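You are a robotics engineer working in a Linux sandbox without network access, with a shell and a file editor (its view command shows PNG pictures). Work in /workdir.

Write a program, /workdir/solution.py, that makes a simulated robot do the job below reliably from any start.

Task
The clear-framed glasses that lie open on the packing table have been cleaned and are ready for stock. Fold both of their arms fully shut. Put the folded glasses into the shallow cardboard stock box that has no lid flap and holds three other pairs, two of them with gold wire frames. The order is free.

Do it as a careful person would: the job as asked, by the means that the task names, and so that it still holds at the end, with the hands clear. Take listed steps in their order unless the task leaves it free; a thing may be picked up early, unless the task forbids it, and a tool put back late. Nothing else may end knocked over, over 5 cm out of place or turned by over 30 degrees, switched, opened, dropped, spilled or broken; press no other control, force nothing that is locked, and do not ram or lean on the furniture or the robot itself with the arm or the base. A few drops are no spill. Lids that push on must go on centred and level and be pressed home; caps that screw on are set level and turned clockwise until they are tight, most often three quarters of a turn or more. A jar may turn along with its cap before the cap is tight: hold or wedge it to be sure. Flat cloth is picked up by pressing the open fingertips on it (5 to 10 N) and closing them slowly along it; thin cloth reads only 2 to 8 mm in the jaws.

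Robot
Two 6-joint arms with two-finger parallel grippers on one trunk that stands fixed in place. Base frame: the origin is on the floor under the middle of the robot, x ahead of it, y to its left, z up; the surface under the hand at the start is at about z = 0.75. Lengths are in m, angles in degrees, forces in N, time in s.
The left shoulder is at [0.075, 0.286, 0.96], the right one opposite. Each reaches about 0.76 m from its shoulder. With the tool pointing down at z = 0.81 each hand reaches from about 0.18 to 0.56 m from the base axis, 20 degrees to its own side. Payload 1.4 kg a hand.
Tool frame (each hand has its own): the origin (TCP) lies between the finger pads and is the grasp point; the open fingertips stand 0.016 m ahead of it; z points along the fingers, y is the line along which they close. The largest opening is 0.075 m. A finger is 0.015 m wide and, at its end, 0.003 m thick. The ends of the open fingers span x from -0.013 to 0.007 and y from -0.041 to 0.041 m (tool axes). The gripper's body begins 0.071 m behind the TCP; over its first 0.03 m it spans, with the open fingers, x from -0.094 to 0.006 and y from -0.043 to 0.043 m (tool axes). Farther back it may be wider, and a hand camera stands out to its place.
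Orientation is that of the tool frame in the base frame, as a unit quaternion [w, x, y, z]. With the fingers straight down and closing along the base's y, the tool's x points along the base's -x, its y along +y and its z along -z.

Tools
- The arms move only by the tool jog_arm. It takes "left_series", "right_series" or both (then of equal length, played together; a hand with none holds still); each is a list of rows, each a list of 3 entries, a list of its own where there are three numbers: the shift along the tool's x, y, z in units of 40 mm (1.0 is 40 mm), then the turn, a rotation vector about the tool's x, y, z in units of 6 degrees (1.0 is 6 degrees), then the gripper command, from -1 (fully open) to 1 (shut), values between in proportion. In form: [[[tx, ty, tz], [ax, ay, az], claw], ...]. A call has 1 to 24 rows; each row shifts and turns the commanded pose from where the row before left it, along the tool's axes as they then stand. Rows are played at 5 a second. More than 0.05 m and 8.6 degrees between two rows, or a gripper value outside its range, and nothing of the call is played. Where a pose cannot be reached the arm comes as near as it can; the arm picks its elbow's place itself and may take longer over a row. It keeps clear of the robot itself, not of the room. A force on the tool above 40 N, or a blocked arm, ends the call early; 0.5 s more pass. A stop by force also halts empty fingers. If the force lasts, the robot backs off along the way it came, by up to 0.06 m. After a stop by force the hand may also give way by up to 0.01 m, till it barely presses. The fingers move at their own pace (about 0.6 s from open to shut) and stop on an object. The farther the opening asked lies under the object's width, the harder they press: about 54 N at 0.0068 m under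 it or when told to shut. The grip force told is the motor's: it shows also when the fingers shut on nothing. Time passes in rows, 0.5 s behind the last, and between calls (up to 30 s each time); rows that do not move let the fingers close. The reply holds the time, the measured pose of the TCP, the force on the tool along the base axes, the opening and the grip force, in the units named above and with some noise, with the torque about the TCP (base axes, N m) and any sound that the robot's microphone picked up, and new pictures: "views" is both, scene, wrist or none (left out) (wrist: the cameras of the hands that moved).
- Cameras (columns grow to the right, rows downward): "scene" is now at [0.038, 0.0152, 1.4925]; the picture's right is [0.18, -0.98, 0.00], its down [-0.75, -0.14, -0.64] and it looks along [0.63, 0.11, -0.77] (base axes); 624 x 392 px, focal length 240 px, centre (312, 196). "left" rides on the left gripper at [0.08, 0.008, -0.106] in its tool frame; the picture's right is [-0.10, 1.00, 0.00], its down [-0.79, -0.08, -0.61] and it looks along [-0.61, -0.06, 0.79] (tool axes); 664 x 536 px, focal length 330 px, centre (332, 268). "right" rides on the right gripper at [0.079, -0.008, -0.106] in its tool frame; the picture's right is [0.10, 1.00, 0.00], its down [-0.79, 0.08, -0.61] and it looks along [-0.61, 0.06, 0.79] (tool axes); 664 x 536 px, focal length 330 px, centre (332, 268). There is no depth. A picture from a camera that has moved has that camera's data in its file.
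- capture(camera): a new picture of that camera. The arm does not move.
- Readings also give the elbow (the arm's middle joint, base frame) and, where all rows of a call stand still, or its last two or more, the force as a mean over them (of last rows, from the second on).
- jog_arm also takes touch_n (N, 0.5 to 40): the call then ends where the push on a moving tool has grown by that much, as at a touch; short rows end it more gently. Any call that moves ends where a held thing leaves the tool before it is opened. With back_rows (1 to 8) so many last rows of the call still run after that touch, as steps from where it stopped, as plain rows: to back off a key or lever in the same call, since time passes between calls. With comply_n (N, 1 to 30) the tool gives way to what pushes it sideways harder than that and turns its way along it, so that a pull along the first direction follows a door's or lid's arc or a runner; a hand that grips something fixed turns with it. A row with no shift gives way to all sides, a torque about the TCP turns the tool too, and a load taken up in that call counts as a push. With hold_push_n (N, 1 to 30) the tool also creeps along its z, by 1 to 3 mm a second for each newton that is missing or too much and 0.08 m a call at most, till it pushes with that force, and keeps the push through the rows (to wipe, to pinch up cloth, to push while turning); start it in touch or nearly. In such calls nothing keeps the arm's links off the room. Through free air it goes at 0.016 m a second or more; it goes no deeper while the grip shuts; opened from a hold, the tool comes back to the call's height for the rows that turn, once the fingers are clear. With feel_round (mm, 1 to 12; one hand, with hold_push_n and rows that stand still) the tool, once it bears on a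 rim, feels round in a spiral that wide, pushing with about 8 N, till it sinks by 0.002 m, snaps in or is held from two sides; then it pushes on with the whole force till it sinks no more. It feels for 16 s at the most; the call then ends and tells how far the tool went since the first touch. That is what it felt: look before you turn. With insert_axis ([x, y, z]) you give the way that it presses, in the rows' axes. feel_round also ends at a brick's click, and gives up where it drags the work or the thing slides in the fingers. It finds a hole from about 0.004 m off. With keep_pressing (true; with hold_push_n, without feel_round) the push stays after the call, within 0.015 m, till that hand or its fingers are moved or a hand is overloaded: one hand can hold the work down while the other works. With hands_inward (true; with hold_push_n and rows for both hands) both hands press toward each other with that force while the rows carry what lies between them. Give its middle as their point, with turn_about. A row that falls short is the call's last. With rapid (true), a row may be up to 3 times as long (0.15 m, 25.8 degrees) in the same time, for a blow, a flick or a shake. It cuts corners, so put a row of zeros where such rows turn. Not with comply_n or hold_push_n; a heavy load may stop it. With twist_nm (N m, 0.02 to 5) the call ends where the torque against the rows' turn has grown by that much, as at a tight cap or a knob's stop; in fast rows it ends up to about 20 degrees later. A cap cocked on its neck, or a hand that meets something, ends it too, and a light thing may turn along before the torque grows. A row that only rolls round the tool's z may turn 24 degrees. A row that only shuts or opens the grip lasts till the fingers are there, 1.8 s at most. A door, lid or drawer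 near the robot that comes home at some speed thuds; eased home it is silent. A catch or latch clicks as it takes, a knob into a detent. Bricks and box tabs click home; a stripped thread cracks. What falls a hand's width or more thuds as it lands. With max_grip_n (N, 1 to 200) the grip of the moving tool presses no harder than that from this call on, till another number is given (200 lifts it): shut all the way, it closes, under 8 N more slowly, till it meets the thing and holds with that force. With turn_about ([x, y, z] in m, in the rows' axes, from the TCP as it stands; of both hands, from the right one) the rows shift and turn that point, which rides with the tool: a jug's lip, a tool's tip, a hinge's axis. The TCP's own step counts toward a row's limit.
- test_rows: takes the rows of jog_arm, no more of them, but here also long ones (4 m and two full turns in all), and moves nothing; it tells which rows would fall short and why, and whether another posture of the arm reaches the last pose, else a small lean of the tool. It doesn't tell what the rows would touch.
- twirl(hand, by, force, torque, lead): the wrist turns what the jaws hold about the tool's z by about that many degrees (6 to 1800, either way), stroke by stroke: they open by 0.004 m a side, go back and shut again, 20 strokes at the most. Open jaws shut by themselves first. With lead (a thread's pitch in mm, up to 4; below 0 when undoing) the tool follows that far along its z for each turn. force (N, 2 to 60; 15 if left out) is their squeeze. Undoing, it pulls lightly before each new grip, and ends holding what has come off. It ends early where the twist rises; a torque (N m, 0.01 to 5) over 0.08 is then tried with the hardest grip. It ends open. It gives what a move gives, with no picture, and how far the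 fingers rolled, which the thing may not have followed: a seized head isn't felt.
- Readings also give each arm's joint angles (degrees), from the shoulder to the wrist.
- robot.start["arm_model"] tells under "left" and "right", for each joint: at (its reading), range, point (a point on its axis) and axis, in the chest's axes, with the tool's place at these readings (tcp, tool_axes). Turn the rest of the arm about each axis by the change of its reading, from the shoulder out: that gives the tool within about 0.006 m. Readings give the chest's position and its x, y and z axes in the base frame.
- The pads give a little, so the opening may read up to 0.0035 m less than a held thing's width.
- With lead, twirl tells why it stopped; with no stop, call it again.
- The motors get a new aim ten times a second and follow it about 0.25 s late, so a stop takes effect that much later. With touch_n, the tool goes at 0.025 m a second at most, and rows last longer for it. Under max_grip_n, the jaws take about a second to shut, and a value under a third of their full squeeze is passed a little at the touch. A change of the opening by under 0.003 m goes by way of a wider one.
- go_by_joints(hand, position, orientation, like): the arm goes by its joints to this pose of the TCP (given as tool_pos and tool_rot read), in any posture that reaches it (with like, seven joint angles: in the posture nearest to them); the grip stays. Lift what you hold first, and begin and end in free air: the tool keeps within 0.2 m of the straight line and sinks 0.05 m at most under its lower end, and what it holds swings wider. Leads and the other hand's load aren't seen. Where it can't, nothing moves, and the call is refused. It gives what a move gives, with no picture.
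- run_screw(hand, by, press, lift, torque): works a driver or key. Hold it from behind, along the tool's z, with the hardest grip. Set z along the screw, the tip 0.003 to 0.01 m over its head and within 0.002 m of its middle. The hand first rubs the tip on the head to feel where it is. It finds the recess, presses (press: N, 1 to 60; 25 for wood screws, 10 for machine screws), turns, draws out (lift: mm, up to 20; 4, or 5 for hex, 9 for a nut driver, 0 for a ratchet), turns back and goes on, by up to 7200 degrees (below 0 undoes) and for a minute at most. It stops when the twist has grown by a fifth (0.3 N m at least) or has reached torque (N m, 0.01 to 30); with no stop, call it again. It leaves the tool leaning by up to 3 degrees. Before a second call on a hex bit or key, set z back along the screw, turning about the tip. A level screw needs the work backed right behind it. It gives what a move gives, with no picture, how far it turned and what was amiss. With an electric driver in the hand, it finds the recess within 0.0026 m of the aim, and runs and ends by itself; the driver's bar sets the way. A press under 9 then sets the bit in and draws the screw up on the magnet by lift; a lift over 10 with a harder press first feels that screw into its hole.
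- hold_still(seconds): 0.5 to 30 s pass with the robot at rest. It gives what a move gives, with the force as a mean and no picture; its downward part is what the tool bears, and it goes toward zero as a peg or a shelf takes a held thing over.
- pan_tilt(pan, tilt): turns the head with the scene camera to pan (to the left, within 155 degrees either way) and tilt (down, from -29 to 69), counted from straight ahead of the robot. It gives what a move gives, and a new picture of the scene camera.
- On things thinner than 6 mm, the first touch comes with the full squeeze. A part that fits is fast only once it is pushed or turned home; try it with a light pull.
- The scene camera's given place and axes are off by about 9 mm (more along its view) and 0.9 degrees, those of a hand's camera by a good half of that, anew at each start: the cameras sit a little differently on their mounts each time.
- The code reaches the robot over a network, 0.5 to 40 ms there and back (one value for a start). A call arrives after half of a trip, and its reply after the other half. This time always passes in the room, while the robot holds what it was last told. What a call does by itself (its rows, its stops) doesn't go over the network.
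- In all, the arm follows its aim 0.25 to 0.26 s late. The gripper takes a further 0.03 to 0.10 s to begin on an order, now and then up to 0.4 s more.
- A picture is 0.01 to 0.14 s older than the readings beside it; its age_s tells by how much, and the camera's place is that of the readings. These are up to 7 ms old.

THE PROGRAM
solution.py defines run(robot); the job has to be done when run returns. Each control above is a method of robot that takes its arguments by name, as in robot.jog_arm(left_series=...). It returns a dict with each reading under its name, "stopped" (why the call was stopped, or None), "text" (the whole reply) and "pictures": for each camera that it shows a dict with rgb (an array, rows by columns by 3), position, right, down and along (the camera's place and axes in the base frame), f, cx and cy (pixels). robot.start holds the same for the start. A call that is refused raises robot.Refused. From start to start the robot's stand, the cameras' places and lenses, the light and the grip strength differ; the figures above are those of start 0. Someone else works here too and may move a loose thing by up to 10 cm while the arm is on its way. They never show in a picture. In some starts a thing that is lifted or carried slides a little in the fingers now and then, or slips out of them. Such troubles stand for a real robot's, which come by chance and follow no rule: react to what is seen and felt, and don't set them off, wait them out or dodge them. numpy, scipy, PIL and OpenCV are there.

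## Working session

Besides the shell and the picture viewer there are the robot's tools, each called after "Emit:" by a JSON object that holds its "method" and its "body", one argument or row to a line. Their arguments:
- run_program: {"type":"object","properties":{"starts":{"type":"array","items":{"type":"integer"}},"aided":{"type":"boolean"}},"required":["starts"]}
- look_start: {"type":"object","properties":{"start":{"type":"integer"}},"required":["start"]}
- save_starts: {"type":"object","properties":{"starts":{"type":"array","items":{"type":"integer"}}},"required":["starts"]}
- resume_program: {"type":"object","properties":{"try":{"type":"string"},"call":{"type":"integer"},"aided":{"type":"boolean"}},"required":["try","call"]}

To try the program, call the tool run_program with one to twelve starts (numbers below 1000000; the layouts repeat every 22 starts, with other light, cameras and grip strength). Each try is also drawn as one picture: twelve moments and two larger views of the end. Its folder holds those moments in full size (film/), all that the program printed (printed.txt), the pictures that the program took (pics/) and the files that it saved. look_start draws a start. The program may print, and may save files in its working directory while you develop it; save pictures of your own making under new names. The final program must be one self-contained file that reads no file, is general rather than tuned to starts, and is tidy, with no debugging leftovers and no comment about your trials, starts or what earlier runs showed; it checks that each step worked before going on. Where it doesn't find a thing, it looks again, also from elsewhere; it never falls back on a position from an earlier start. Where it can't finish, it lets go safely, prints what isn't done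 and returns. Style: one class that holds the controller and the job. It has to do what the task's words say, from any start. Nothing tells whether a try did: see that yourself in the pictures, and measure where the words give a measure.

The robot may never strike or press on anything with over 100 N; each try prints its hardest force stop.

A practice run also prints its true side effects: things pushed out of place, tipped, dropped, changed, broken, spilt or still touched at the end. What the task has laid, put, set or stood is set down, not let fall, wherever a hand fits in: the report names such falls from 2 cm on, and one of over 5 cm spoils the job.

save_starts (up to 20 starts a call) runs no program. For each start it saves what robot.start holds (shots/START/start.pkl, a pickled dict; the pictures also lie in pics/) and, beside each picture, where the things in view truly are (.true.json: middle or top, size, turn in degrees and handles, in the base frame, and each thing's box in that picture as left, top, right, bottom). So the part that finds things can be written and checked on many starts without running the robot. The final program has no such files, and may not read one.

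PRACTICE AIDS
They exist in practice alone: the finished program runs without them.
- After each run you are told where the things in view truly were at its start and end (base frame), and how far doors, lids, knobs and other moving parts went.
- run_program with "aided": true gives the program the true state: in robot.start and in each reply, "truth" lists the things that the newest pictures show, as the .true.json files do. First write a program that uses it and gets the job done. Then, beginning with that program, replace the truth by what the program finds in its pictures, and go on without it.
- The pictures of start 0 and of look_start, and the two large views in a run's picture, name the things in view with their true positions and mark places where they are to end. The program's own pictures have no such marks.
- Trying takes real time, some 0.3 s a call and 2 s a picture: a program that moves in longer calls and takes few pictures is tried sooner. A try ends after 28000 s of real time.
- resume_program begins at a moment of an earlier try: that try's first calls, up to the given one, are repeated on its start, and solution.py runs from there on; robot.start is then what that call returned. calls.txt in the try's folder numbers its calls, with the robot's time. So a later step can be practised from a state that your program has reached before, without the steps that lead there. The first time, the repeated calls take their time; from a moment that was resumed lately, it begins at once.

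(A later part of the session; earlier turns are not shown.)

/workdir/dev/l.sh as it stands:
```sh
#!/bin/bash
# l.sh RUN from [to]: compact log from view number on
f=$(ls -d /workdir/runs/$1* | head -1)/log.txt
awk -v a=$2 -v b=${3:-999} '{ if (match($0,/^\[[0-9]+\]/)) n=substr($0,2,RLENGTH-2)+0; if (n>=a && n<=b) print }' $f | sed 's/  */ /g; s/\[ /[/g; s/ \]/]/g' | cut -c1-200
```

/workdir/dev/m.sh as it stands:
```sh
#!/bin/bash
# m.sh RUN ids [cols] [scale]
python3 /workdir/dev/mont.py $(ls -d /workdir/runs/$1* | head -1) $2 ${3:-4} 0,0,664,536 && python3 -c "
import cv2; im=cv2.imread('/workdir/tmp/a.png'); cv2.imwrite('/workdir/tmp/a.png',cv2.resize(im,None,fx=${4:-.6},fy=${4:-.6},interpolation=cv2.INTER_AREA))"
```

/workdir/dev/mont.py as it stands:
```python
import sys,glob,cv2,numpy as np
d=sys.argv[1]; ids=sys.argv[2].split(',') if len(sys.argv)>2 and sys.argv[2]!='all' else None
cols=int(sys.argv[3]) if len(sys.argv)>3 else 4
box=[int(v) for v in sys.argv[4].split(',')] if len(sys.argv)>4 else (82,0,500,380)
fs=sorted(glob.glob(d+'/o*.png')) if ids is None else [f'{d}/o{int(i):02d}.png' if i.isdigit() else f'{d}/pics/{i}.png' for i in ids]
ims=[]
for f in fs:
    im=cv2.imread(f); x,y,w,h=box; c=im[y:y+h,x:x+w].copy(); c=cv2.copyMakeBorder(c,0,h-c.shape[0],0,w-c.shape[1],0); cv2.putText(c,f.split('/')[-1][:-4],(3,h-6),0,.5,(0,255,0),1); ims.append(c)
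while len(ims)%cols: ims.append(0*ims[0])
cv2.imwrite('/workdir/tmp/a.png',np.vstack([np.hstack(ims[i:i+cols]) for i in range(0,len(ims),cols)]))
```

```bash
cd /workdir; dev/l.sh 022_start2 0 | cut -c1-190
```

```text
[1] calib left True [0.0863 0.0131 -0.1032]
[2] calib right True [0.0836 0.0005 -0.1064]
[3] scene box p[0.6262 0.162 0.7542] yaw -46.2 z[-0.03 -0.01 1.] sup 0.98 | [[0.623, 0.156, 0.753]]
[3] t10.7 scene [103, 60, 16, 18] p[0.4938 -0.0835 0.7579] yaw 49.3 z[-0.06 0.04 1.] folds[3.5 0.6] sup[1. 1. 1.] 103 | G[0.498, -0.089, 0.773] y-129.0 t84 l=4.0 r=0.5
[4] t23.6 right p[0.5063 -0.073 0.7656] yaw 52.2 z[-0.17 0.04 0.99] folds[3.9 1.4] sup[1. 1. 1.] 83 | G[0.498, -0.089, 0.773] y-129.0 t84 l=4.0 r=0.5
 right p[0.4891 -0.09 0.8442] err[-1. -0.6 -0.2] [-0.1 0.5 -0.2] lead[-0. 1. 4.] F[5.1, 2.8, -0.2] w0.0302 g0.0 
[5] t26.1 right p[0.5039 -0.0725 0.7682] yaw 52.2 z[-0.17 0.04 0.98] folds[4. 1.3] sup[1. 1. 1.] 81 | G[0.498, -0.089, 0.773] y-129.0 t84 l=4.0 r=0.5
 right p[0.494 -0.0895 0.8175] err[1.3 0.3 0.9] [0.3 -0.2 -0.1] lead[0. -0. -4.] F[-5.8, -3.3, -0.6] w0.0302 g0.1 
[6] t30.6 right p[0.5021 -0.0732 0.7644] yaw 52.4 z[-0.16 0.03 0.99] folds[4.1 1.] sup[1. 1. 1.] 79 | G[0.498, -0.089, 0.773] y-129.0 t84 l=4.0 r=0.5
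 right p[0.4936 -0.0916 0.7936] err[-0.6 0.3 -1.1] [-0.2 0.1 0.3] lead[-2. -2. -7.] F[-2.2, -0.8, 2.2] w0.0302 g0.0 
[7] t33.0 right p[0.4995 -0.0736 0.7649] yaw 51.9 z[-0.15 0.03 0.99] folds[3.5 2.2] sup[1. 1. 1.] 72 | G[0.498, -0.089, 0.773] y-129.0 t84 l=4.0 r=0.5
 right p[0.4919 -0.0936 0.7882] err[-0.7 -1.2 -1.1] [0.1 0.2 0.1] lead[1. -3. -3.] F[-0.1, 0.0, -0.6] w0.0302 g0.0 
 jaws right p[0.4922 -0.094 0.788] err[-1.6 1. 2.1] [0.2 0.1 0.6] lead[0. 0. 0.] F[-4.2, -1.3, 0.5] w0.004 g15.5 
[8] t38.1 right p[0.4985 -0.0741 0.7655] yaw 53.4 z[-0.15 0. 0.99] folds[2.3 9.2] sup[1. 1. 1.] 55 | G[0.497, -0.089, 0.773] y-126.0 t85 l=5.1 r=3.4
 right p[0.4926 -0.0932 0.8031] err[0.4 0.8 1.] [0.1 -0.4 -0.1] lead[1. -0. -3.] F[0.2, 0.9, 1.0] w0.0037 g15.5 
[9] t41.5 right p[0.4992 -0.0736 0.7807] yaw 53.1 z[-0.16 -0. 0.99] folds[2.4 9.4] sup[1. 1. 1.] 55 | G[0.498, -0.089, 0.788] y-126.0 t85 l=5.1 r=3.4
 right p[0.4588 -0.0984 0.806] err[-0.7 -0.3 -0.] [-0.1 0.3 -0.1] lead[0. -1. -2.] F[-8.9, -2.3, 1.6] w0.0037 g15.3 
[10] t48.5 right p[0.4608 -0.0754 0.7857] yaw 47.6 z[0.13 -0.14 0.98] folds[2.4 9.2] sup[1. 1. 1.] 55 | G[0.464, -0.091, 0.797] y-132.0 t103 l=5.1 r=3.4
[11] t49.6 right p[0.4609 -0.0753 0.7857] yaw 47.6 z[0.13 -0.14 0.98] folds[2.4 9.2] sup[1. 1. 1.] 54 | G[0.464, -0.091, 0.797] y-132.0 t103 l=5.1 r=3.4
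[12] t53.9 left p[0.4631 -0.0838 0.7674] yaw 48.7 z[0.29 -0.13 0.95] folds[2.8 6.3] sup[1. 0. 1.] 49 | G[0.464, -0.092, 0.797] y-132.0 t103 l=5.1 r=3.4
 left p[0.473 0.0288 0.8272] err[-0.4 -0.8 0.6] [0.1 0.1 -0.1] lead[-2. -3. -2.] F[-5.5, 3.0, 1.5] w0.0 g40.9 
[13] t58.1 left p[0.4619 -0.0885 0.7699] yaw 49.7 z[0.29 -0.14 0.95] folds[2.8 5.] sup[1. 0. 1.] 53 | G[0.464, -0.092, 0.797] y-132.0 t103 l=5.1 r=3.4
 left p[0.4576 0.0304 0.7903] err[0.5 0.3 1.] [0.2 -0. -0.1] lead[-2. 1. -6.] F[1.6, 0.4, 3.2] w0.0 g40.9 
[14] t61.5 left p[0.4622 -0.0875 0.7695] yaw 48.1 z[0.28 -0.14 0.95] folds[2.8 7.] sup[1. 0. 1.] 54 | G[0.464, -0.092, 0.797] y-132.0 t103 l=5.1 r=3.4
 left p[0.4326 -0.0207 0.7857] err[-0.7 0.8 -1.8] [0.1 0. -0.2] lead[0. -1. -5.] F[-5.0, 4.1, 2.7] w0.0 g40.8 
[15] t65.7 right p[0.461 -0.0751 0.7861] yaw 48.9 z[0.12 -0.14 0.98] folds[3.8 37.4] sup[1. 1. 1.] 58 | G[0.464, -0.092, 0.797] y-132.0 t103 l=5.1 r=35.2
 left p[0.4408 -0.0608 0.7791] err[-0.8 -0.6 -0.4] [0.2 0.1 0.3] lead[1. -2. -3.] F[-3.7, 2.5, 0.7] w0.0 g40.6 
[16] t68.9 right p[0.4609 -0.075 0.7861] yaw 48.2 z[0.14 -0.15 0.98] folds[2.9 67.] sup[1. 1. 1.] 51 | G[0.465, -0.092, 0.797] y-132.0 t103 l=5.1 r=66.2
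 left p[0.4542 -0.0783 0.7735] err[0.3 -1.9 0.] [-0.2 0. 0.] lead[1. -2. -3.] F[-3.4, 3.6, 1.4] w0.0 g40.8 
[17] t71.2 right p[0.4615 -0.0754 0.785] yaw 47.3 z[0.14 -0.13 0.98] folds[2.2 82.9] sup[1. 1. 0.93] 46 | G[0.465, -0.092, 0.797] y-132.0 t103 l=5.1 r=82.9
 left p[0.4612 -0.0808 0.7705] err[0.8 1.1 -0.3] [-0.2 -0. 0.3] lead[1. 2. -4.] F[-6.6, 4.8, 2.1] w0.0 g40.2 
[18] t73.3 right p[0.4613 -0.0752 0.7848] yaw 47.6 z[0.15 -0.13 0.98] folds[2.3 88.2] sup[1. 1. 1.] 45 | G[0.465, -0.092, 0.797] y-132.0 t103 l=5.1 r=87.7
[19] t76.4 right p[0.4615 -0.0752 0.7847] yaw 47.3 z[0.15 -0.13 0.98] folds[2.2 88.2] sup[0.95 1. 0.92] 42 | G[0.465, -0.092, 0.797] y-132.0 t103 l=5.1 r=87.7
[20] t77.6 right p[0.4616 -0.0753 0.7846] yaw 47.1 z[0.15 -0.14 0.98] folds[1.9 88.2] sup[0.91 1. 0.92] 42 | G[0.465, -0.092, 0.797] y-132.0 t103 l=5.2 r=87.7
[21] t84.1 left p[0.4668 -0.0747 0.7733] yaw 47.2 z[0.26 -0.16 0.95] folds[3.8 89.6] sup[0.77 1. 1.] 50 | G[0.465, -0.092, 0.797] y-132.0 t103 l=5.2 r=87.7
 left p[0.3581 -0.0946 0.8474] err[0.3 1.5 0.4] [0.1 0.2 0.] lead[1. 1. -3.] F[-4.1, 6.3, 0.9] w0.0 g40.9 
[22] t87.7 left p[0.4674 -0.0748 0.7758] yaw 48.8 z[0.27 -0.17 0.95] folds[5.7 89.] sup[0.75 1. 1.] 54 | G[0.465, -0.092, 0.797] y-132.0 t103 l=5.2 r=87.7
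 left p[0.3477 -0.0932 0.8055] err[0.5 -0.4 -1.] [-0.1 0.2 0.1] lead[3. -2. -2.] F[-2.3, 3.3, 1.0] w0.0 g41.2 
[23] t92.5 left p[0.4677 -0.0769 0.7752] yaw 50.6 z[0.27 -0.15 0.95] folds[8.1 90.] sup[0.77 1. 1.] 56 | G[0.465, -0.092, 0.797] y-132.0 t103 l=5.2 r=87.7
 left p[0.4014 -0.0576 0.7981] err[1.3 -1.4 0.4] [-0. -0.1 -0.1] lead[0. -3. -2.] F[-4.5, 5.5, 1.8] w0.0 g41.2 
[24] t97.9 right p[0.4618 -0.0762 0.7841] yaw 48.2 z[0.1 -0.13 0.99] folds[39.6 87.3] sup[1. 1. 0.77] 48 | G[0.465, -0.092, 0.797] y-132.0 t103 l=40.9 r=87.7
 left p[0.4369 -0.0589 0.787] err[0.6 -0.2 -0.] [0.2 0.2 -0.2] lead[2. -0. -2.] F[-4.1, 4.6, 1.7] w0.0 g41.0 
[25] t101.1 right p[0.4613 -0.0764 0.7835] yaw 47.5 z[0.1 -0.13 0.99] folds[65.3 87.5] sup[1. 1. 0.77] 52 | G[0.465, -0.092, 0.797] y-132.0 t103 l=67.3 r=87.7
 left p[0.4514 -0.0665 0.7803] err[-1.4 1. -0.6] [0.2 0.2 -0.1] lead[-0. 0. -4.] F[-4.1, 3.6, 1.5] w0.0 g40.6 
[26] t103.4 right p[0.4621 -0.0752 0.7842] yaw 47.2 z[0.14 -0.13 0.98] folds[75.7 88.] sup[1. 1. 1.] 45 | G[0.465, -0.092, 0.797] y-132.0 t103 l=78.1 r=87.7
 left p[0.4613 -0.0751 0.7744] err[-1.1 1.1 -2.4] [0.8 0.4 0.1] lead[6. -3. 2.] F[-5.2, 5.8, 1.9] w0.0 g40.9 
[27] t107.1 right p[0.4646 -0.0763 0.7838] yaw 46.7 z[0.13 -0.13 0.98] folds[82.5 87.6] sup[0.95 1. 0.92] 36 | G[0.467, -0.093, 0.797] y-132.0 t103 l=85.0 r=87.7
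[28] t110.4 right p[0.4647 -0.0762 0.784] yaw 46.7 z[0.13 -0.13 0.98] folds[82.5 87.6] sup[0.95 1. 0.92] 36 | G[0.467, -0.093, 0.797] y-132.0 t103 l=85.0 r=87.7
[29] t111.6 right p[0.4647 -0.0763 0.7839] yaw 46.7 z[0.13 -0.13 0.98] folds[82.4 87.6] sup[0.95 1. 0.92] 35 | G[0.467, -0.093, 0.797] y-132.0 t103 l=85.0 r=87.7
[30] t118.4 right p[0.4646 -0.0762 0.7839] yaw 46.8 z[0.13 -0.13 0.98] folds[82.3 87.6] sup[0.95 1. 0.92] 36 | G[0.467, -0.093, 0.796] y-132.0 t103 l=85.0 r=87.7
 right p[0.4693 -0.093 0.8073] err[-0.5 -0.5 -0.8] [0.1 -0.1 0.1] lead[2. -0. 5.] F[-1.8, 0.8, -0.7] w0.0037 g15.4 
 right p[0.4682 -0.0933 0.7997] err[-1.6 -0.8 -1.4] [0. 0.5 -0.2] lead[-1. -2. -5.] F[-5.0, -2.2, 1.6] w0.0037 g15.4 
[31] t125.1 right p[0.4599 -0.0759 0.774] yaw 124.3 z[-0.4 -0.28 0.88] folds[82.4 87.6] sup[0.95 1. 0.92] 36 | G[0.456, -0.093, 0.779] y-54.0 t65 l=85.0 r=87.7
 right p[0.4704 -0.0931 0.7919] err[0.6 -0.6 0.8] [-0.2 0.1 -0.2] lead[-1. -3. -5.] F[-0.6, -1.1, 2.0] w0.0037 g15.6 
 jaws right p[0.4721 -0.0923 0.7899] err[3.8 3.3 10.] [0.5 -1.1 0.1] lead[0. 0. 0.] F[-1.6, -0.1, 3.7] w0.0198 g0.1 
[32] t134.1 right p[0.4639 -0.0868 0.7562] yaw 118.8 z[-0.44 -0.27 0.86] folds[83.2 87.3] sup[0.81 1. 1.] 66 | G[0.446, -0.099, 0.768] y-64.0 t59 l=85.0 r=87.6
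 right p[0.4896 -0.0719 0.83] err[-1.6 -0.1 0.8] [0.1 -0.2 -0.3] lead[-1. -3. -6.] F[0.8, 0.8, 2.3] w0.066 g0.0 
[33] t137.4 right p[0.4588 -0.0859 0.7545] yaw 118.9 z[-0.48 -0.27 0.84] folds[83.7 88.2] sup[1. 1. 1.] 83 | G[0.446, -0.099, 0.768] y-64.0 t59 l=85.0 r=87.6
 right p[0.4862 -0.0699 0.7974] err[0.2 1. -0.1] [0.2 -0.1 -0.] lead[-0. 1. -6.] F[-2.9, -1.8, 1.7] w0.066 g0.0 
[34] t140.7 right p[0.4508 -0.0853 0.7599] yaw 118.6 z[-0.52 -0.27 0.81] folds[84.3 88.7] sup[1. 0.96 0.96] 94 | G[0.446, -0.099, 0.768] y-64.0 t59 l=85.0 r=87.6
 right p[0.4637 -0.0787 0.7982] err[-1.3 -1.1 -0.7] [-0.1 0.1 -0.1] lead[0. 1. 4.] F[1.9, -0.6, -0.9] w0.066 g0.1 
 right p[0.4197 -0.1022 0.8002] err[-0.5 -0.2 0.3] [-0.2 0.2 0.1] lead[-0. -1. 3.] F[4.3, 3.1, -0.6] w0.066 g0.1 
[35] scene box p[0.6262 0.162 0.7543] yaw -46.2 z[-0.03 -0.01 1.] sup 0.98 | [[0.623, 0.156, 0.753]]
[35] t153.6 scene [48, 86, 8, 52] p[0.4135 -0.1131 0.7537] yaw 114.2 z[-0.44 -0.2 0.87] folds[83.1 87.2] sup[1. 1. 0.96] 86 | G[0.413, -0.116, 0.768] y-63.0 t59 l=85.0 r=87.6
[36] t166.7 right p[0.434 -0.0839 0.7488] yaw 119.6 z[-0.49 -0.28 0.83] folds[83.3 86.6] sup[0.98 0.88 1.] 83 | G[0.413, -0.116, 0.768] y-63.0 t59 l=85.0 r=87.6
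 right p[0.4105 -0.1158 0.8201] err[0.4 1. -0.] [0.5 -0.2 0.1] lead[2. 2. -1.] F[-1.2, 0.1, 1.6] w0.03 g0.1 
[37] t171.0 right p[0.4189 -0.0627 0.7428] yaw 123.4 z[-0.47 -0.36 0.81] folds[88. 84.8] sup[1. 0.8 1.] 67 | G[0.413, -0.116, 0.768] y-63.0 t59 l=85.0 r=87.6
 right p[0.4162 -0.0854 0.7928] err[4.2 4.9 5.8] [1. -1.5 0.4] lead[-25. -17. -27.] F[-0.8, -0.1, 6.5] w0.0297 g0.0 
!! <run_path>.Trouble: something holds the right hand back
[38] scene box p[0.6262 0.162 0.7542] yaw -46.2 z[-0.03 -0.01 1.] sup 0.97 | [[0.623, 0.156, 0.753]]
[38] t185.6 scene [14, -3, 98, 60] p[0.4052 -0.1073 0.7569] yaw 122.3 z[-0.84 -0.54 0.02] folds[82.8 86.6] sup[0.97 0.96 1.] 98 | G[0.398, -0.12, 0.763] y-56.0 t5 l=85.0 r=87.6
[39] t201.0 left p[0.4093 -0.1008 0.7519] yaw 123.9 z[-0.83 -0.56 0.] folds[86. 87.1] sup[1. 1. 1.] 88 | G[0.398, -0.12, 0.763] y-56.0 t5 l=85.0 r=87.6
 left p[0.3801 -0.0824 0.8254] err[-1. 0.9 -0.4] [0.2 0.2 0.2] lead[1. -4. 9.] F[3.4, -3.6, -2.3] w0.068 g0.1 
[40] t205.7 left p[0.41 -0.1017 0.7536] yaw 123.6 z[-0.83 -0.55 -0.] folds[85.9 87.5] sup[0.97 1. 1.] 82 | G[0.398, -0.12, 0.763] y-56.0 t5 l=85.0 r=87.6
 left p[0.3791 -0.0817 0.797] err[-0.1 -1. 0.3] [0. -0. -0.2] lead[3. -3. 7.] F[3.1, -2.3, -2.0] w0.068 g0.0 
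[41] t209.6 left p[0.4119 -0.1032 0.7527] yaw 123.5 z[-0.83 -0.55 -0.01] folds[85.3 87.9] sup[1. 1. 1.] 70 | G[0.398, -0.12, 0.763] y-56.0 t5 l=85.0 r=87.6
 left p[0.3809 -0.0798 0.7778] err[1.2 0.4 -0.] [-0.1 0. 0.1] lead[0. 3. -7.] F[-2.2, 3.0, 1.7] w0.068 g0.1 
[42] t211.8 left p[0.4132 -0.1045 0.7518] yaw 123.7 z[-0.83 -0.55 -0.02] folds[85.1 88.] sup[1. 1. 1.] 68 | G[0.398, -0.12, 0.763] y-56.0 t5 l=85.0 r=87.6
 left p[0.3799 -0.0805 0.77] err[-0.3 0.3 -0.3] [0.2 0.1 -0.] lead[-2. 2. -6.] F[-0.7, 2.3, 2.0] w0.068 g0.1 
 jaws left p[0.3791 -0.0806 0.7678] err[1.4 -1.9 4.] [-0.6 -0.2 0.3] lead[0. 0. 0.] F[-1.1, 1.5, 0.8] w0.046 g10.6 
[43] t216.1 left p[0.4125 -0.1059 0.7515] yaw 123.6 z[-0.83 -0.55 -0.03] folds[85.1 88.2] sup[1. 1. 1.] 56 | G[0.398, -0.12, 0.763] y-56.0 t5 l=85.0 r=87.6
 left p[0.3799 -0.0818 0.782] err[0.8 -1.2 0.2] [-0.2 -0. 0.2] lead[-1. 1. -6.] F[-2.1, 1.6, 1.8] w0.046 g10.0 
[44] t219.4 left p[0.4132 -0.1066 0.7657] yaw 123.6 z[-0.83 -0.55 -0.03] folds[85. 88.1] sup[1. 1. 1.] 57 | G[0.399, -0.121, 0.777] y-56.0 t5 l=84.9 r=87.6
 left p[0.3796 -0.0818 0.8668] err[-0.3 -0.1 0.5] [0.4 0.2 -0.] lead[1. -3. 12.] F[0.6, 0.9, -2.5] w0.046 g10.2 
[45] t222.9 left p[0.4129 -0.107 0.8504] yaw 123.5 z[-0.84 -0.55 -0.03] folds[84.9 88.2] sup[1. 1. 1.] 57 | G[0.398, -0.122, 0.86] y-56.0 t5 l=84.8 r=87.5
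 left p[0.5102 0.2379 0.8596] err[0. -0.5 -2.2] [0.1 0.2 0.1] lead[3. 0. 7.] F[4.0, -1.2, -0.9] w0.046 g10.6 
[46] left box p[0.6221 0.1728 0.7492] yaw -40.8 z[-0.04 -0.01 1.] sup 0.64 | [[0.623, 0.156, 0.753]]
[47] t232.8 left p[0.5484 0.2173 0.8468] yaw 133.3 z[-0.73 -0.69 -0.02] folds[84.4 88.4] sup[0.72 1. 0.71] 31 | G[0.537, 0.208, 0.864] y-46.0 t4 l=84.5 r=87.4
[47] t232.8 left slid p[0.5437 0.2226 0.8315] yaw 133.7 z[-0.72 -0.69 0.] folds[84.8 90.1] sup[1. 1. 1.] 41 | G[0.537, 0.208, 0.864] y-46.0 t4 l=84.5 r=87.4
 left p[0.5454 0.193 0.8471] err[-1.8 0.2 -1.4] [0.1 0.6 0.1] lead[-3. -3. -5.] F[0.8, 1.2, 2.4] w0.046 g10.7 
[48] left box p[0.6253 0.1782 0.7476] yaw -39.3 z[-0.04 -0.04 1.] sup 0.58 | [[0.623, 0.156, 0.753]]
 left p[0.5598 0.1892 0.8272] err[0.4 0.8 -0.2] [0.1 0.1 0.1] lead[-3. -1. -5.] F[1.8, -0.3, 0.8] w0.046 g10.4 
[49] t239.6 left p[0.6012 0.173 0.8138] yaw 140.6 z[-0.63 -0.77 -0.07] folds[85.4 89.7] sup[0.5 1. 0.92] 10 | G[0.584, 0.165, 0.852] y-41.0 t25 l=84.4 r=87.3
[49] t239.6 left slid p[0.6149 0.1632 0.8083] yaw 141.2 z[-0.63 -0.78 -0.07] folds[85. 85.4] sup[0.8 0.92 1.] 23 | G[0.584, 0.165, 0.852] y-41.0 t25 l=84.4 r=87.3
 left p[0.545 0.1999 0.8046] err[-0.4 0.4 0.2] [-0. -0.2 0.] lead[-1. 1. -3.] F[0.1, -0.6, 2.1] w0.046 g10.6 
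 jaws left p[0.5461 0.1988 0.7998] err[-2.3 -0.9 -0.] [0.1 0.4 0.4] lead[0. 0. 0.] F[-2.2, 0.4, 1.5] w0.062 g0.1 
[50] left box p[0.6115 0.1627 0.7396] yaw -44.5 z[0.05 -0.01 1.] sup 0.96 | [[0.623, 0.156, 0.753]]
[51] t251.9 inspect p[0.6605 0.1189 0.7723] yaw 44.0 z[0.55 -0.6 -0.59] folds[88. 88.4] sup[0.91 0.96 0.92] 66 | G[0.558, 0.144, 0.78] y-44.0 t18 l=85.0 r=87.7
```

View /workdir/runs/022_start2/film.png

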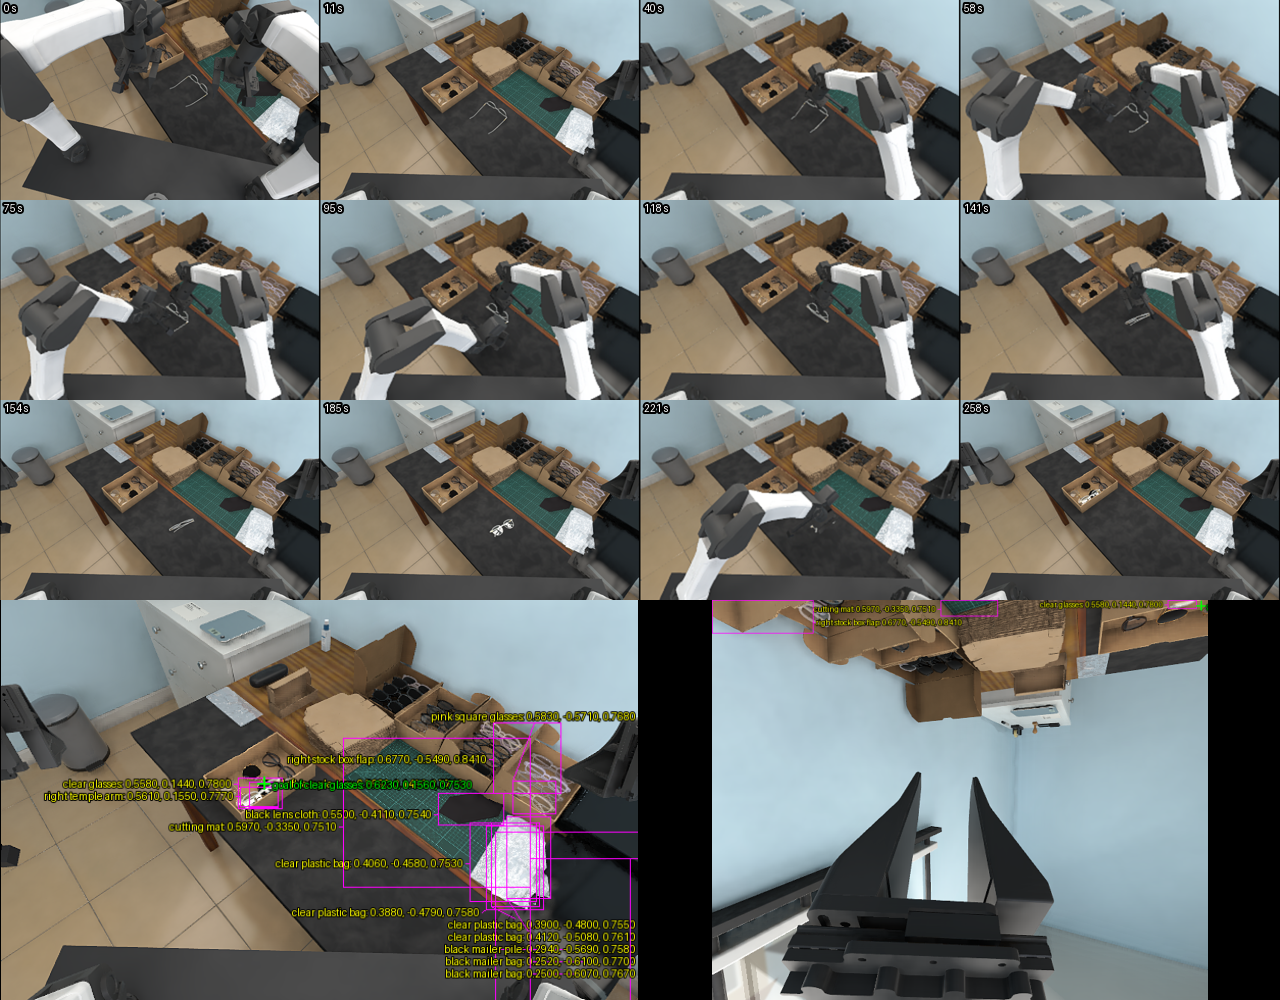

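```bash
cd /workdir && dev/m.sh 022_start2 45,46,47,48,49,50 3 .65; dev/l.sh 022_start1 0 | grep -v '^ \(left\|right\) p' | cut -c1-180 | awk 'NR>2' | grep -n -B6 -A6 '!!'; dev/l.sh 022_start1 0 | tail -32 | cut -c1-180
```

```text
40-[38] t179.9 left p[0.4591 -0.0787 0.7623] yaw 138.2 z[-0.67 -0.75 0.] folds[86.2 87.4] sup[1. 1. 1.] 85 | G[0.451, -0.083, 0.763] y-43.0 t5 l=85.0 r=87.7
41-[39] t182.3 left p[0.4604 -0.0773 0.7617] yaw 138.2 z[-0.67 -0.74 -0.03] folds[85.3 87.9] sup[1. 1. 1.] 73 | G[0.451, -0.083, 0.763] y-43.0 t5 l=85.0 r=87.7
42-[40] t185.2 left p[0.4585 -0.0775 0.7613] yaw 138.6 z[-0.66 -0.75 0.01] folds[85.1 87.9] sup[1. 1. 1.] 68 | G[0.451, -0.083, 0.763] y-43.0 t5 l=85.0 r=87.7
43- jaws left p[0.4189 -0.0591 0.777] err[-3.1 1.8 -6.3] [0.6 0.9 -0.1] lead[0. 0. 0.] F[1.2, -0.8, -0.6] w0.0462 g10.5 
44-[41] t190.3 left p[0.4595 -0.0774 0.7621] yaw 138.9 z[-0.66 -0.75 -0.] folds[85. 88.5] sup[1. 1. 1.] 61 | G[0.451, -0.085, 0.763] y-42.0 t4 l=85.0 r=87.6
45-[42] t193.0 left p[0.4594 -0.0766 0.7761] yaw 138.8 z[-0.66 -0.75 -0.] folds[84.9 88.5] sup[1. 1. 1.] 60 | G[0.451, -0.084, 0.777] y-42.0 t5 l=84.9 r=87.6
46:!! <run_path>.Trouble: a move was stopped (stopped in row 3 (left hand): the held thing left the tool; the commanded pose is now the measured one)
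47- jaws left p[0.4178 -0.057 0.836] err[0.1 0.2 0.2] [0.1 -0. 0.] lead[0. 0. 0.] F[-1.4, 1.7, -0.3] w0.03 g0.1 
48-[43] scene box p[0.7025 0.1532 0.7539] yaw -45.0 z[-0.03 0.01 1.] sup 0.98 | [[0.694, 0.156, 0.753]]
49-[43] t207.8 scene [36, 72, 4, 32] p[0.4688 -0.0631 0.7537] yaw 123.5 z[-0.42 -0.24 0.88] folds[83.6 87.] sup[0.88 1. 0.88] 72 | G[0.455, -0.056, 0.768] y-56.0 t59 l=85.0 r=87.6
50-[44] t221.0 right p[0.4619 -0.0533 0.7545] yaw 122.1 z[-0.46 -0.23 0.86] folds[83.7 87.4] sup[1. 1. 0.96] 84 | G[0.455, -0.056, 0.768] y-56.0 t59 l=85.0 r=87.6
51-[45] t225.6 right p[0.4604 -0.0558 0.7607] yaw 121.7 z[-0.45 -0.25 0.86] folds[84.2 88.4] sup[0.97 1. 0.96] 82 | G[0.455, -0.056, 0.768] y-56.0 t59 l=85.0 r=87.6
52-[46] t228.9 right p[0.461 -0.0555 0.758] yaw 121.7 z[-0.44 -0.26 0.86] folds[84.1 88.] sup[1. 1. 0.92] 78 | G[0.455, -0.056, 0.768] y-56.0 t59 l=85.0 r=87.6
[57] t284.6 right p[0.46 -0.0695 0.757] yaw 126.4 z[-0.42 -0.29 0.86] folds[84.1 88.6] sup[1. 1. 1.] 94 | G[0.457, -0.077, 0.768] y-53.0 t59 l=85.0 r=87.6
 right p[0.4853 -0.0518 0.7998] err[0.3 -0.7 -0.2] [-0.2 0.3 0.2] lead[-3. 2. -6.] F[1.0, 0.4, 0.7] w0.0657 g0.1 
[58] t287.1 right p[0.4589 -0.0684 0.7562] yaw 126.3 z[-0.44 -0.29 0.85] folds[83.9 87.9] sup[1. 1. 1.] 100 | G[0.457, -0.077, 0.768] y-53.0 t59 l=85.0 r=87.6
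 right p[0.4717 -0.0577 0.7965] err[-0.2 1.2 1.3] [0.3 -0.5 0.2] lead[-0. 6. 9.] F[5.4, 2.3, -0.1] w0.0657 g0.1 
 right p[0.4308 -0.089 0.7962] err[0. 0.1 -0.] [0. -0.1 0.] lead[0. 1. 6.] F[4.2, 3.2, -0.9] w0.0657 g0.1 
[59] scene box p[0.7025 0.1532 0.754] yaw -45.0 z[-0.03 0.01 1.] sup 0.98 | [[0.694, 0.156, 0.753]]
[59] t300.8 scene [7, 65, 96, 67] p[0.4548 -0.098 0.7575] yaw 128.3 z[-0.78 -0.62 0.04] folds[82.2 86.9] sup[0.92 1. 1.] 96 | G[0.434, -0.098, 0.763] y-51.0 t5 l=85.0 r=87.6
[60] t316.7 left p[0.4415 -0.0958 0.7617] yaw 130.5 z[-0.76 -0.65 0.02] folds[85.4 86.8] sup[1. 1. 1.] 86 | G[0.434, -0.098, 0.763] y-51.0 t5 l=85.0 r=87.6
 left p[0.4069 -0.0756 0.8331] err[-0.9 0.5 -0.2] [0.2 0.2 -0.] lead[1. -4. 8.] F[3.2, -2.7, -2.2] w0.068 g0.0 
[61] t320.7 left p[0.4415 -0.0941 0.7627] yaw 130.0 z[-0.77 -0.64 0.01] folds[86.1 87.3] sup[0.97 1. 1.] 78 | G[0.434, -0.098, 0.763] y-51.0 t5 l=85.0 r=87.6
 left p[0.4068 -0.0732 0.8033] err[1. -0.2 -0.] [-0.1 0.2 0.1] lead[-2. 1. -7.] F[-1.8, 0.9, 2.2] w0.068 g0.1 
[62] t323.1 left p[0.4428 -0.0942 0.7611] yaw 130.1 z[-0.77 -0.64 -0.01] folds[85.4 87.6] sup[1. 1. 1.] 76 | G[0.434, -0.098, 0.763] y-51.0 t5 l=85.0 r=87.6
 left p[0.4066 -0.0719 0.7846] err[0.8 0.6 1.3] [-0.1 -0. -0.1] lead[-3. 2. -7.] F[-1.4, 0.4, 2.0] w0.068 g0.1 
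[63] t325.6 left p[0.4423 -0.0942 0.7608] yaw 131.0 z[-0.75 -0.66 0.01] folds[84.7 87.6] sup[1. 1. 1.] 65 | G[0.434, -0.098, 0.763] y-51.0 t5 l=85.0 r=87.6
 left p[0.4061 -0.072 0.7775] err[1.1 0.4 0.4] [-0. 0.1 -0.] lead[-2. 3. -8.] F[0.7, -1.1, 2.9] w0.068 g0.0 
 jaws left p[0.4044 -0.0707 0.7747] err[1.4 -1.6 5.1] [-0.3 -0.3 -0.1] lead[0. 0. 0.] F[-2.3, 3.0, 1.4] w0.0462 g10.3 
[64] t329.7 left p[0.4414 -0.0935 0.7609] yaw 131.5 z[-0.75 -0.66 -0.01] folds[85. 88.8] sup[1. 1. 1.] 57 | G[0.432, -0.099, 0.763] y-49.0 t5 l=85.0 r=87.6
 left p[0.4044 -0.0706 0.7899] err[0. 0.1 1.2] [-0.1 0. -0.] lead[-1. 2. -6.] F[-5.9, 4.8, 2.4] w0.0462 g10.1 
[65] t333.1 left p[0.4397 -0.0916 0.7725] yaw 131.5 z[-0.75 -0.66 -0.] folds[84.3 88.4] sup[1. 1. 1.] 59 | G[0.431, -0.098, 0.774] y-50.0 t9 l=84.4 r=87.5
 left p[0.4037 -0.0691 0.8653] err[0.4 0.9 -0.2] [0. 0.1 -0.] lead[2. -1. 12.] F[-0.3, -0.9, -2.2] w0.0462 g10.0 
[66] t336.6 left p[0.4398 -0.0909 0.85] yaw 131.4 z[-0.75 -0.66 0.01] folds[84. 87.5] sup[0.94 1. 1.] 56 | G[0.43, -0.098, 0.85] y-50.0 t9 l=84.4 r=87.4
 left p[0.5836 0.2296 0.8634] err[-0.5 1.8 1.2] [0.2 -0.1 -0.1] lead[1. 2. -2.] F[-9.5, -0.1, -1.4] w0.0462 g9.4 
[67] left box p[0.6951 0.1557 0.7521] yaw -44.0 z[-0.02 -0. 1.] sup 0.88 | [[0.694, 0.156, 0.753]]
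[68] t346.1 left p[0.6232 0.21 0.8499] yaw 135.1 z[-0.71 -0.71 -0.01] folds[84.7 87.5] sup[0.97 1. 1.] 54 | G[0.613, 0.2, 0.853] y-46.0 t5 l=84.1 r=87.2
 left p[0.6243 0.179 0.8535] err[0.2 -0.4 0.2] [-0.2 0.1 -0.] lead[-1. -1. -5.] F[-1.0, 0.9, 1.1] w0.0455 g13.9 
[69] left box p[0.6917 0.1549 0.7519] yaw -43.3 z[0.01 0.03 1.] sup 0.90 | [[0.694, 0.156, 0.753]]
 left p[0.6281 0.1733 0.835] err[-1.7 0.7 0.9] [0.2 0.4 0.2] lead[-0. -3. -3.] F[-9.5, 1.0, -0.4] w0.0455 g13.8 
[70] t351.9 left p[0.6664 0.1551 0.8223] yaw 136.8 z[-0.68 -0.73 0.03] folds[85.7 87.8] sup[0.8 1. 1.] 53 | G[0.658, 0.147, 0.823] y-46.0 t5 l=84.0 r=87.2
 left p[0.6296 0.1724 0.8083] err[-0.2 -0.2 -0.8] [-0.1 0. -0.] lead[-3. -2. -9.] F[0.6, -1.0, 2.1] w0.0455 g13.6 
 jaws left p[0.6299 0.1719 0.8047] err[2.7 1. 9.4] [0.1 -0.5 0.4] lead[0. 0. 0.] F[-0.1, 0.4, 1.6] w0.0617 g0.2 
[71] left box p[0.6896 0.16 0.7527] yaw -43.1 z[-0.01 0.03 1.] sup 0.95 | [[0.694, 0.156, 0.753]]
[72] t362.5 inspect p[0.7358 0.1164 0.7886] yaw 45.8 z[0.62 -0.61 -0.5] folds[88. 88.4] sup[0.94 0.92 0.92] 64 | G[0.653, 0.139, 0.782] y-45.0 t21 l=85.0 r=87.7
```

View /workdir/tmp/a.png

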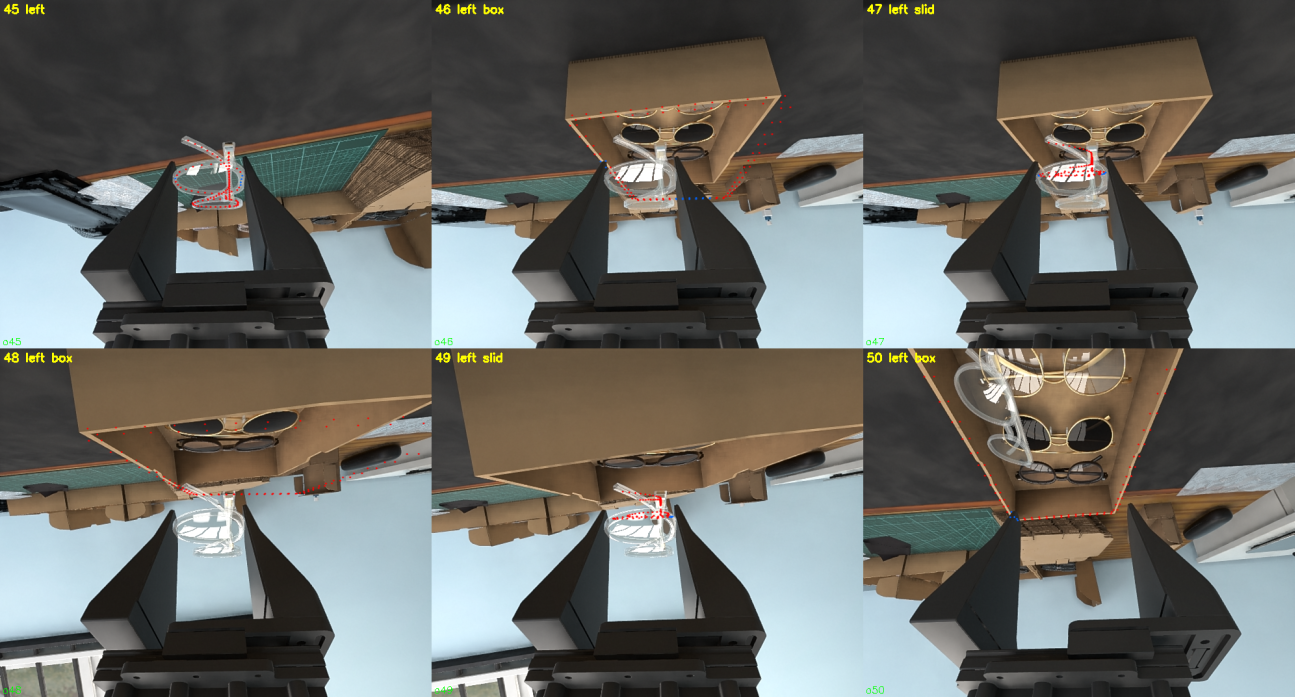

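```bash
cd /workdir && dev/m.sh 022_start2 31,32,34,36,37,39 3 .65
```

```text
(no output)
```

View /workdir/tmp/a.png

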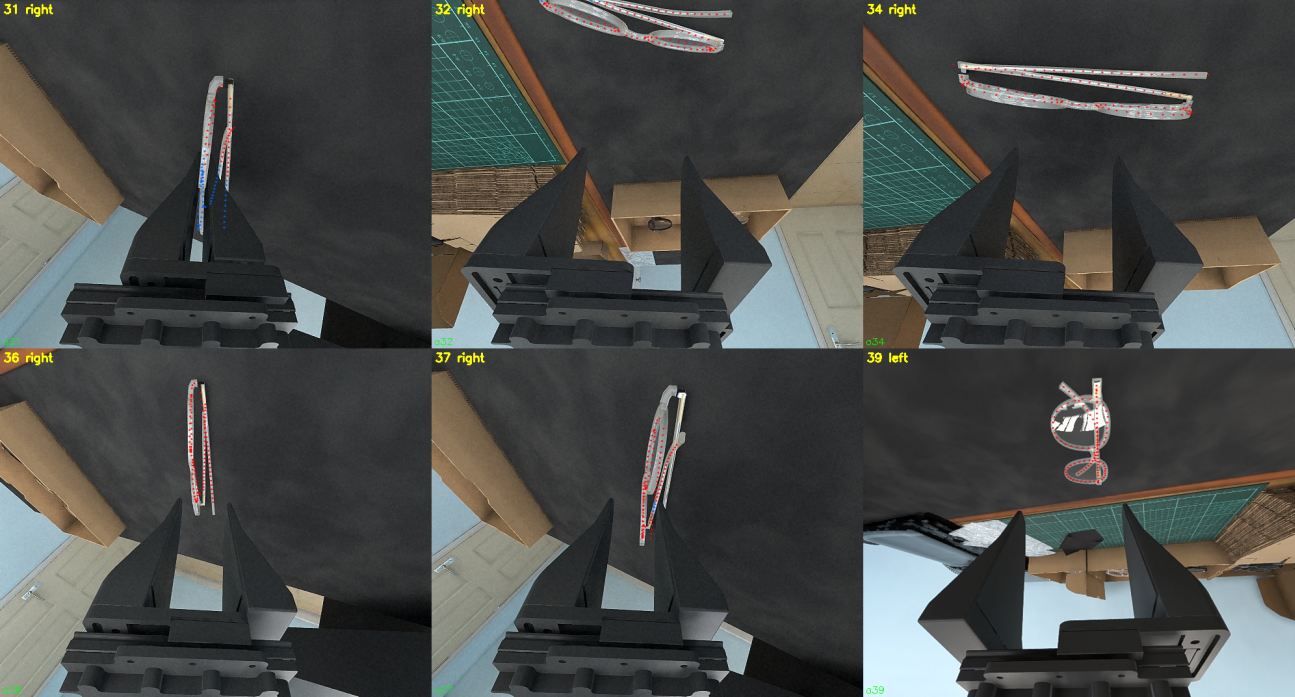

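```bash
cd /workdir
grep -h "left box\|inspect" runs/022_start*/log.txt runs/020_start0/log.txt | cut -c1-170; grep -c "" runs/022_start*/log.txt; grep -H "left box" runs/022_start*/log.txt runs/020_start0/log.txt | sed 's/\/log.txt:\[/ /; s/\].*//; s/runs\///' > tmp/boxviews.txt; cat tmp/boxviews.txt | tr '\n' ';'
```

```text
[43] left box p[0.7087 0.0702 0.7502] yaw -44.4 z[-0.02 -0.01  1.  ] sup 0.62 | [[0.694, 0.086, 0.753]]
[45] left box p[0.7043 0.0705 0.7503] yaw -45.0 z[-0.01 -0.01  1.  ] sup 0.67 | [[0.694, 0.086, 0.753]]
[47] left box p[0.6911 0.0883 0.752 ] yaw -44.4 z[0.   0.02 1.  ] sup 0.82 | [[0.693, 0.086, 0.753]]
[48] t214.2 inspect p[0.7197 0.0529 0.7892] yaw 49.7 z[ 0.74 -0.63 -0.24] folds[88.  87.6] sup[0.89 0.75 0.83] 70 | G[0.665, 0.051, 0.781] y-50.0 t17 l=85.0 r=87.7
[67] left box p[0.6951 0.1557 0.7521] yaw -44.0 z[-0.02 -0.    1.  ] sup 0.88 | [[0.694, 0.156, 0.753]]
[69] left box p[0.6917 0.1549 0.7519] yaw -43.3 z[0.01 0.03 1.  ] sup 0.90 | [[0.694, 0.156, 0.753]]
[71] left box p[0.6896 0.16   0.7527] yaw -43.1 z[-0.01  0.03  1.  ] sup 0.95 | [[0.694, 0.156, 0.753]]
[72] t362.5 inspect p[0.7358 0.1164 0.7886] yaw 45.8 z[ 0.62 -0.61 -0.5 ] folds[88.  88.4] sup[0.94 0.92 0.92] 64 | G[0.653, 0.139, 0.782] y-45.0 t21 l=85.0 r=87.7
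[46] left box p[0.6221 0.1728 0.7492] yaw -40.8 z[-0.04 -0.01  1.  ] sup 0.64 | [[0.623, 0.156, 0.753]]
[48] left box p[0.6253 0.1782 0.7476] yaw -39.3 z[-0.04 -0.04  1.  ] sup 0.58 | [[0.623, 0.156, 0.753]]
[50] left box p[0.6115 0.1627 0.7396] yaw -44.5 z[ 0.05 -0.01  1.  ] sup 0.96 | [[0.623, 0.156, 0.753]]
[51] t251.9 inspect p[0.6605 0.1189 0.7723] yaw 44.0 z[ 0.55 -0.6  -0.59] folds[88.  88.4] sup[0.91 0.96 0.92] 66 | G[0.558, 0.144, 0.78] y-44.0 t18 l=85.0 r=87.7
[44] left box p[0.6618 0.1206 0.7545] yaw -45.3 z[-0.03  0.01  1.  ] sup 0.86 | [[0.658, 0.121, 0.753]]
[46] left box p[0.6608 0.1175 0.756 ] yaw -45.4 z[-0.03  0.01  1.  ] sup 0.89 | [[0.658, 0.121, 0.753]]
[48] left box p[0.6587 0.1195 0.7543] yaw -45.4 z[-0.02  0.02  1.  ] sup 0.82 | [[0.658, 0.121, 0.753]]
[50] left box p[0.6616 0.1234 0.755 ] yaw -45.5 z[-0.02  0.01  1.  ] sup 0.97 | [[0.658, 0.121, 0.753]]
[51] t224.9 inspect p[0.7011 0.0723 0.7912] yaw 42.3 z[ 0.56 -0.6  -0.57] folds[88.  88.4] sup[0.88 0.96 1.  ] 60 | G[0.617, 0.107, 0.782] y-44.0 t19 l=85.0 r=87.6
[44] left box p[0.731  0.0401 0.7505] yaw -43.2 z[-0.01 -0.02  1.  ] sup 0.60 | [[0.694, 0.086, 0.753]]
[46] left box p[0.7215 0.0572 0.7484] yaw -45.2 z[-0.04 -0.05  1.  ] sup 0.74 | [[0.694, 0.086, 0.753]]
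[48] left box p[0.6999 0.0801 0.7516] yaw -44.8 z[0.   0.01 1.  ] sup 0.71 | [[0.694, 0.086, 0.753]]
runs/022_start0/log.txt:89
runs/022_start1/log.txt:140
runs/022_start2/log.txt:98
runs/022_start3/log.txt:94
022_start0 43;022_start0 45;022_start0 47;022_start1 67;022_start1 69;022_start1 71;022_start2 46;022_start2 48;022_start2 50;022_start3 44;022_start3 46;022_start3 48;022_start3 50;020_start0 44;020_start0 46;020_start0 48;
```

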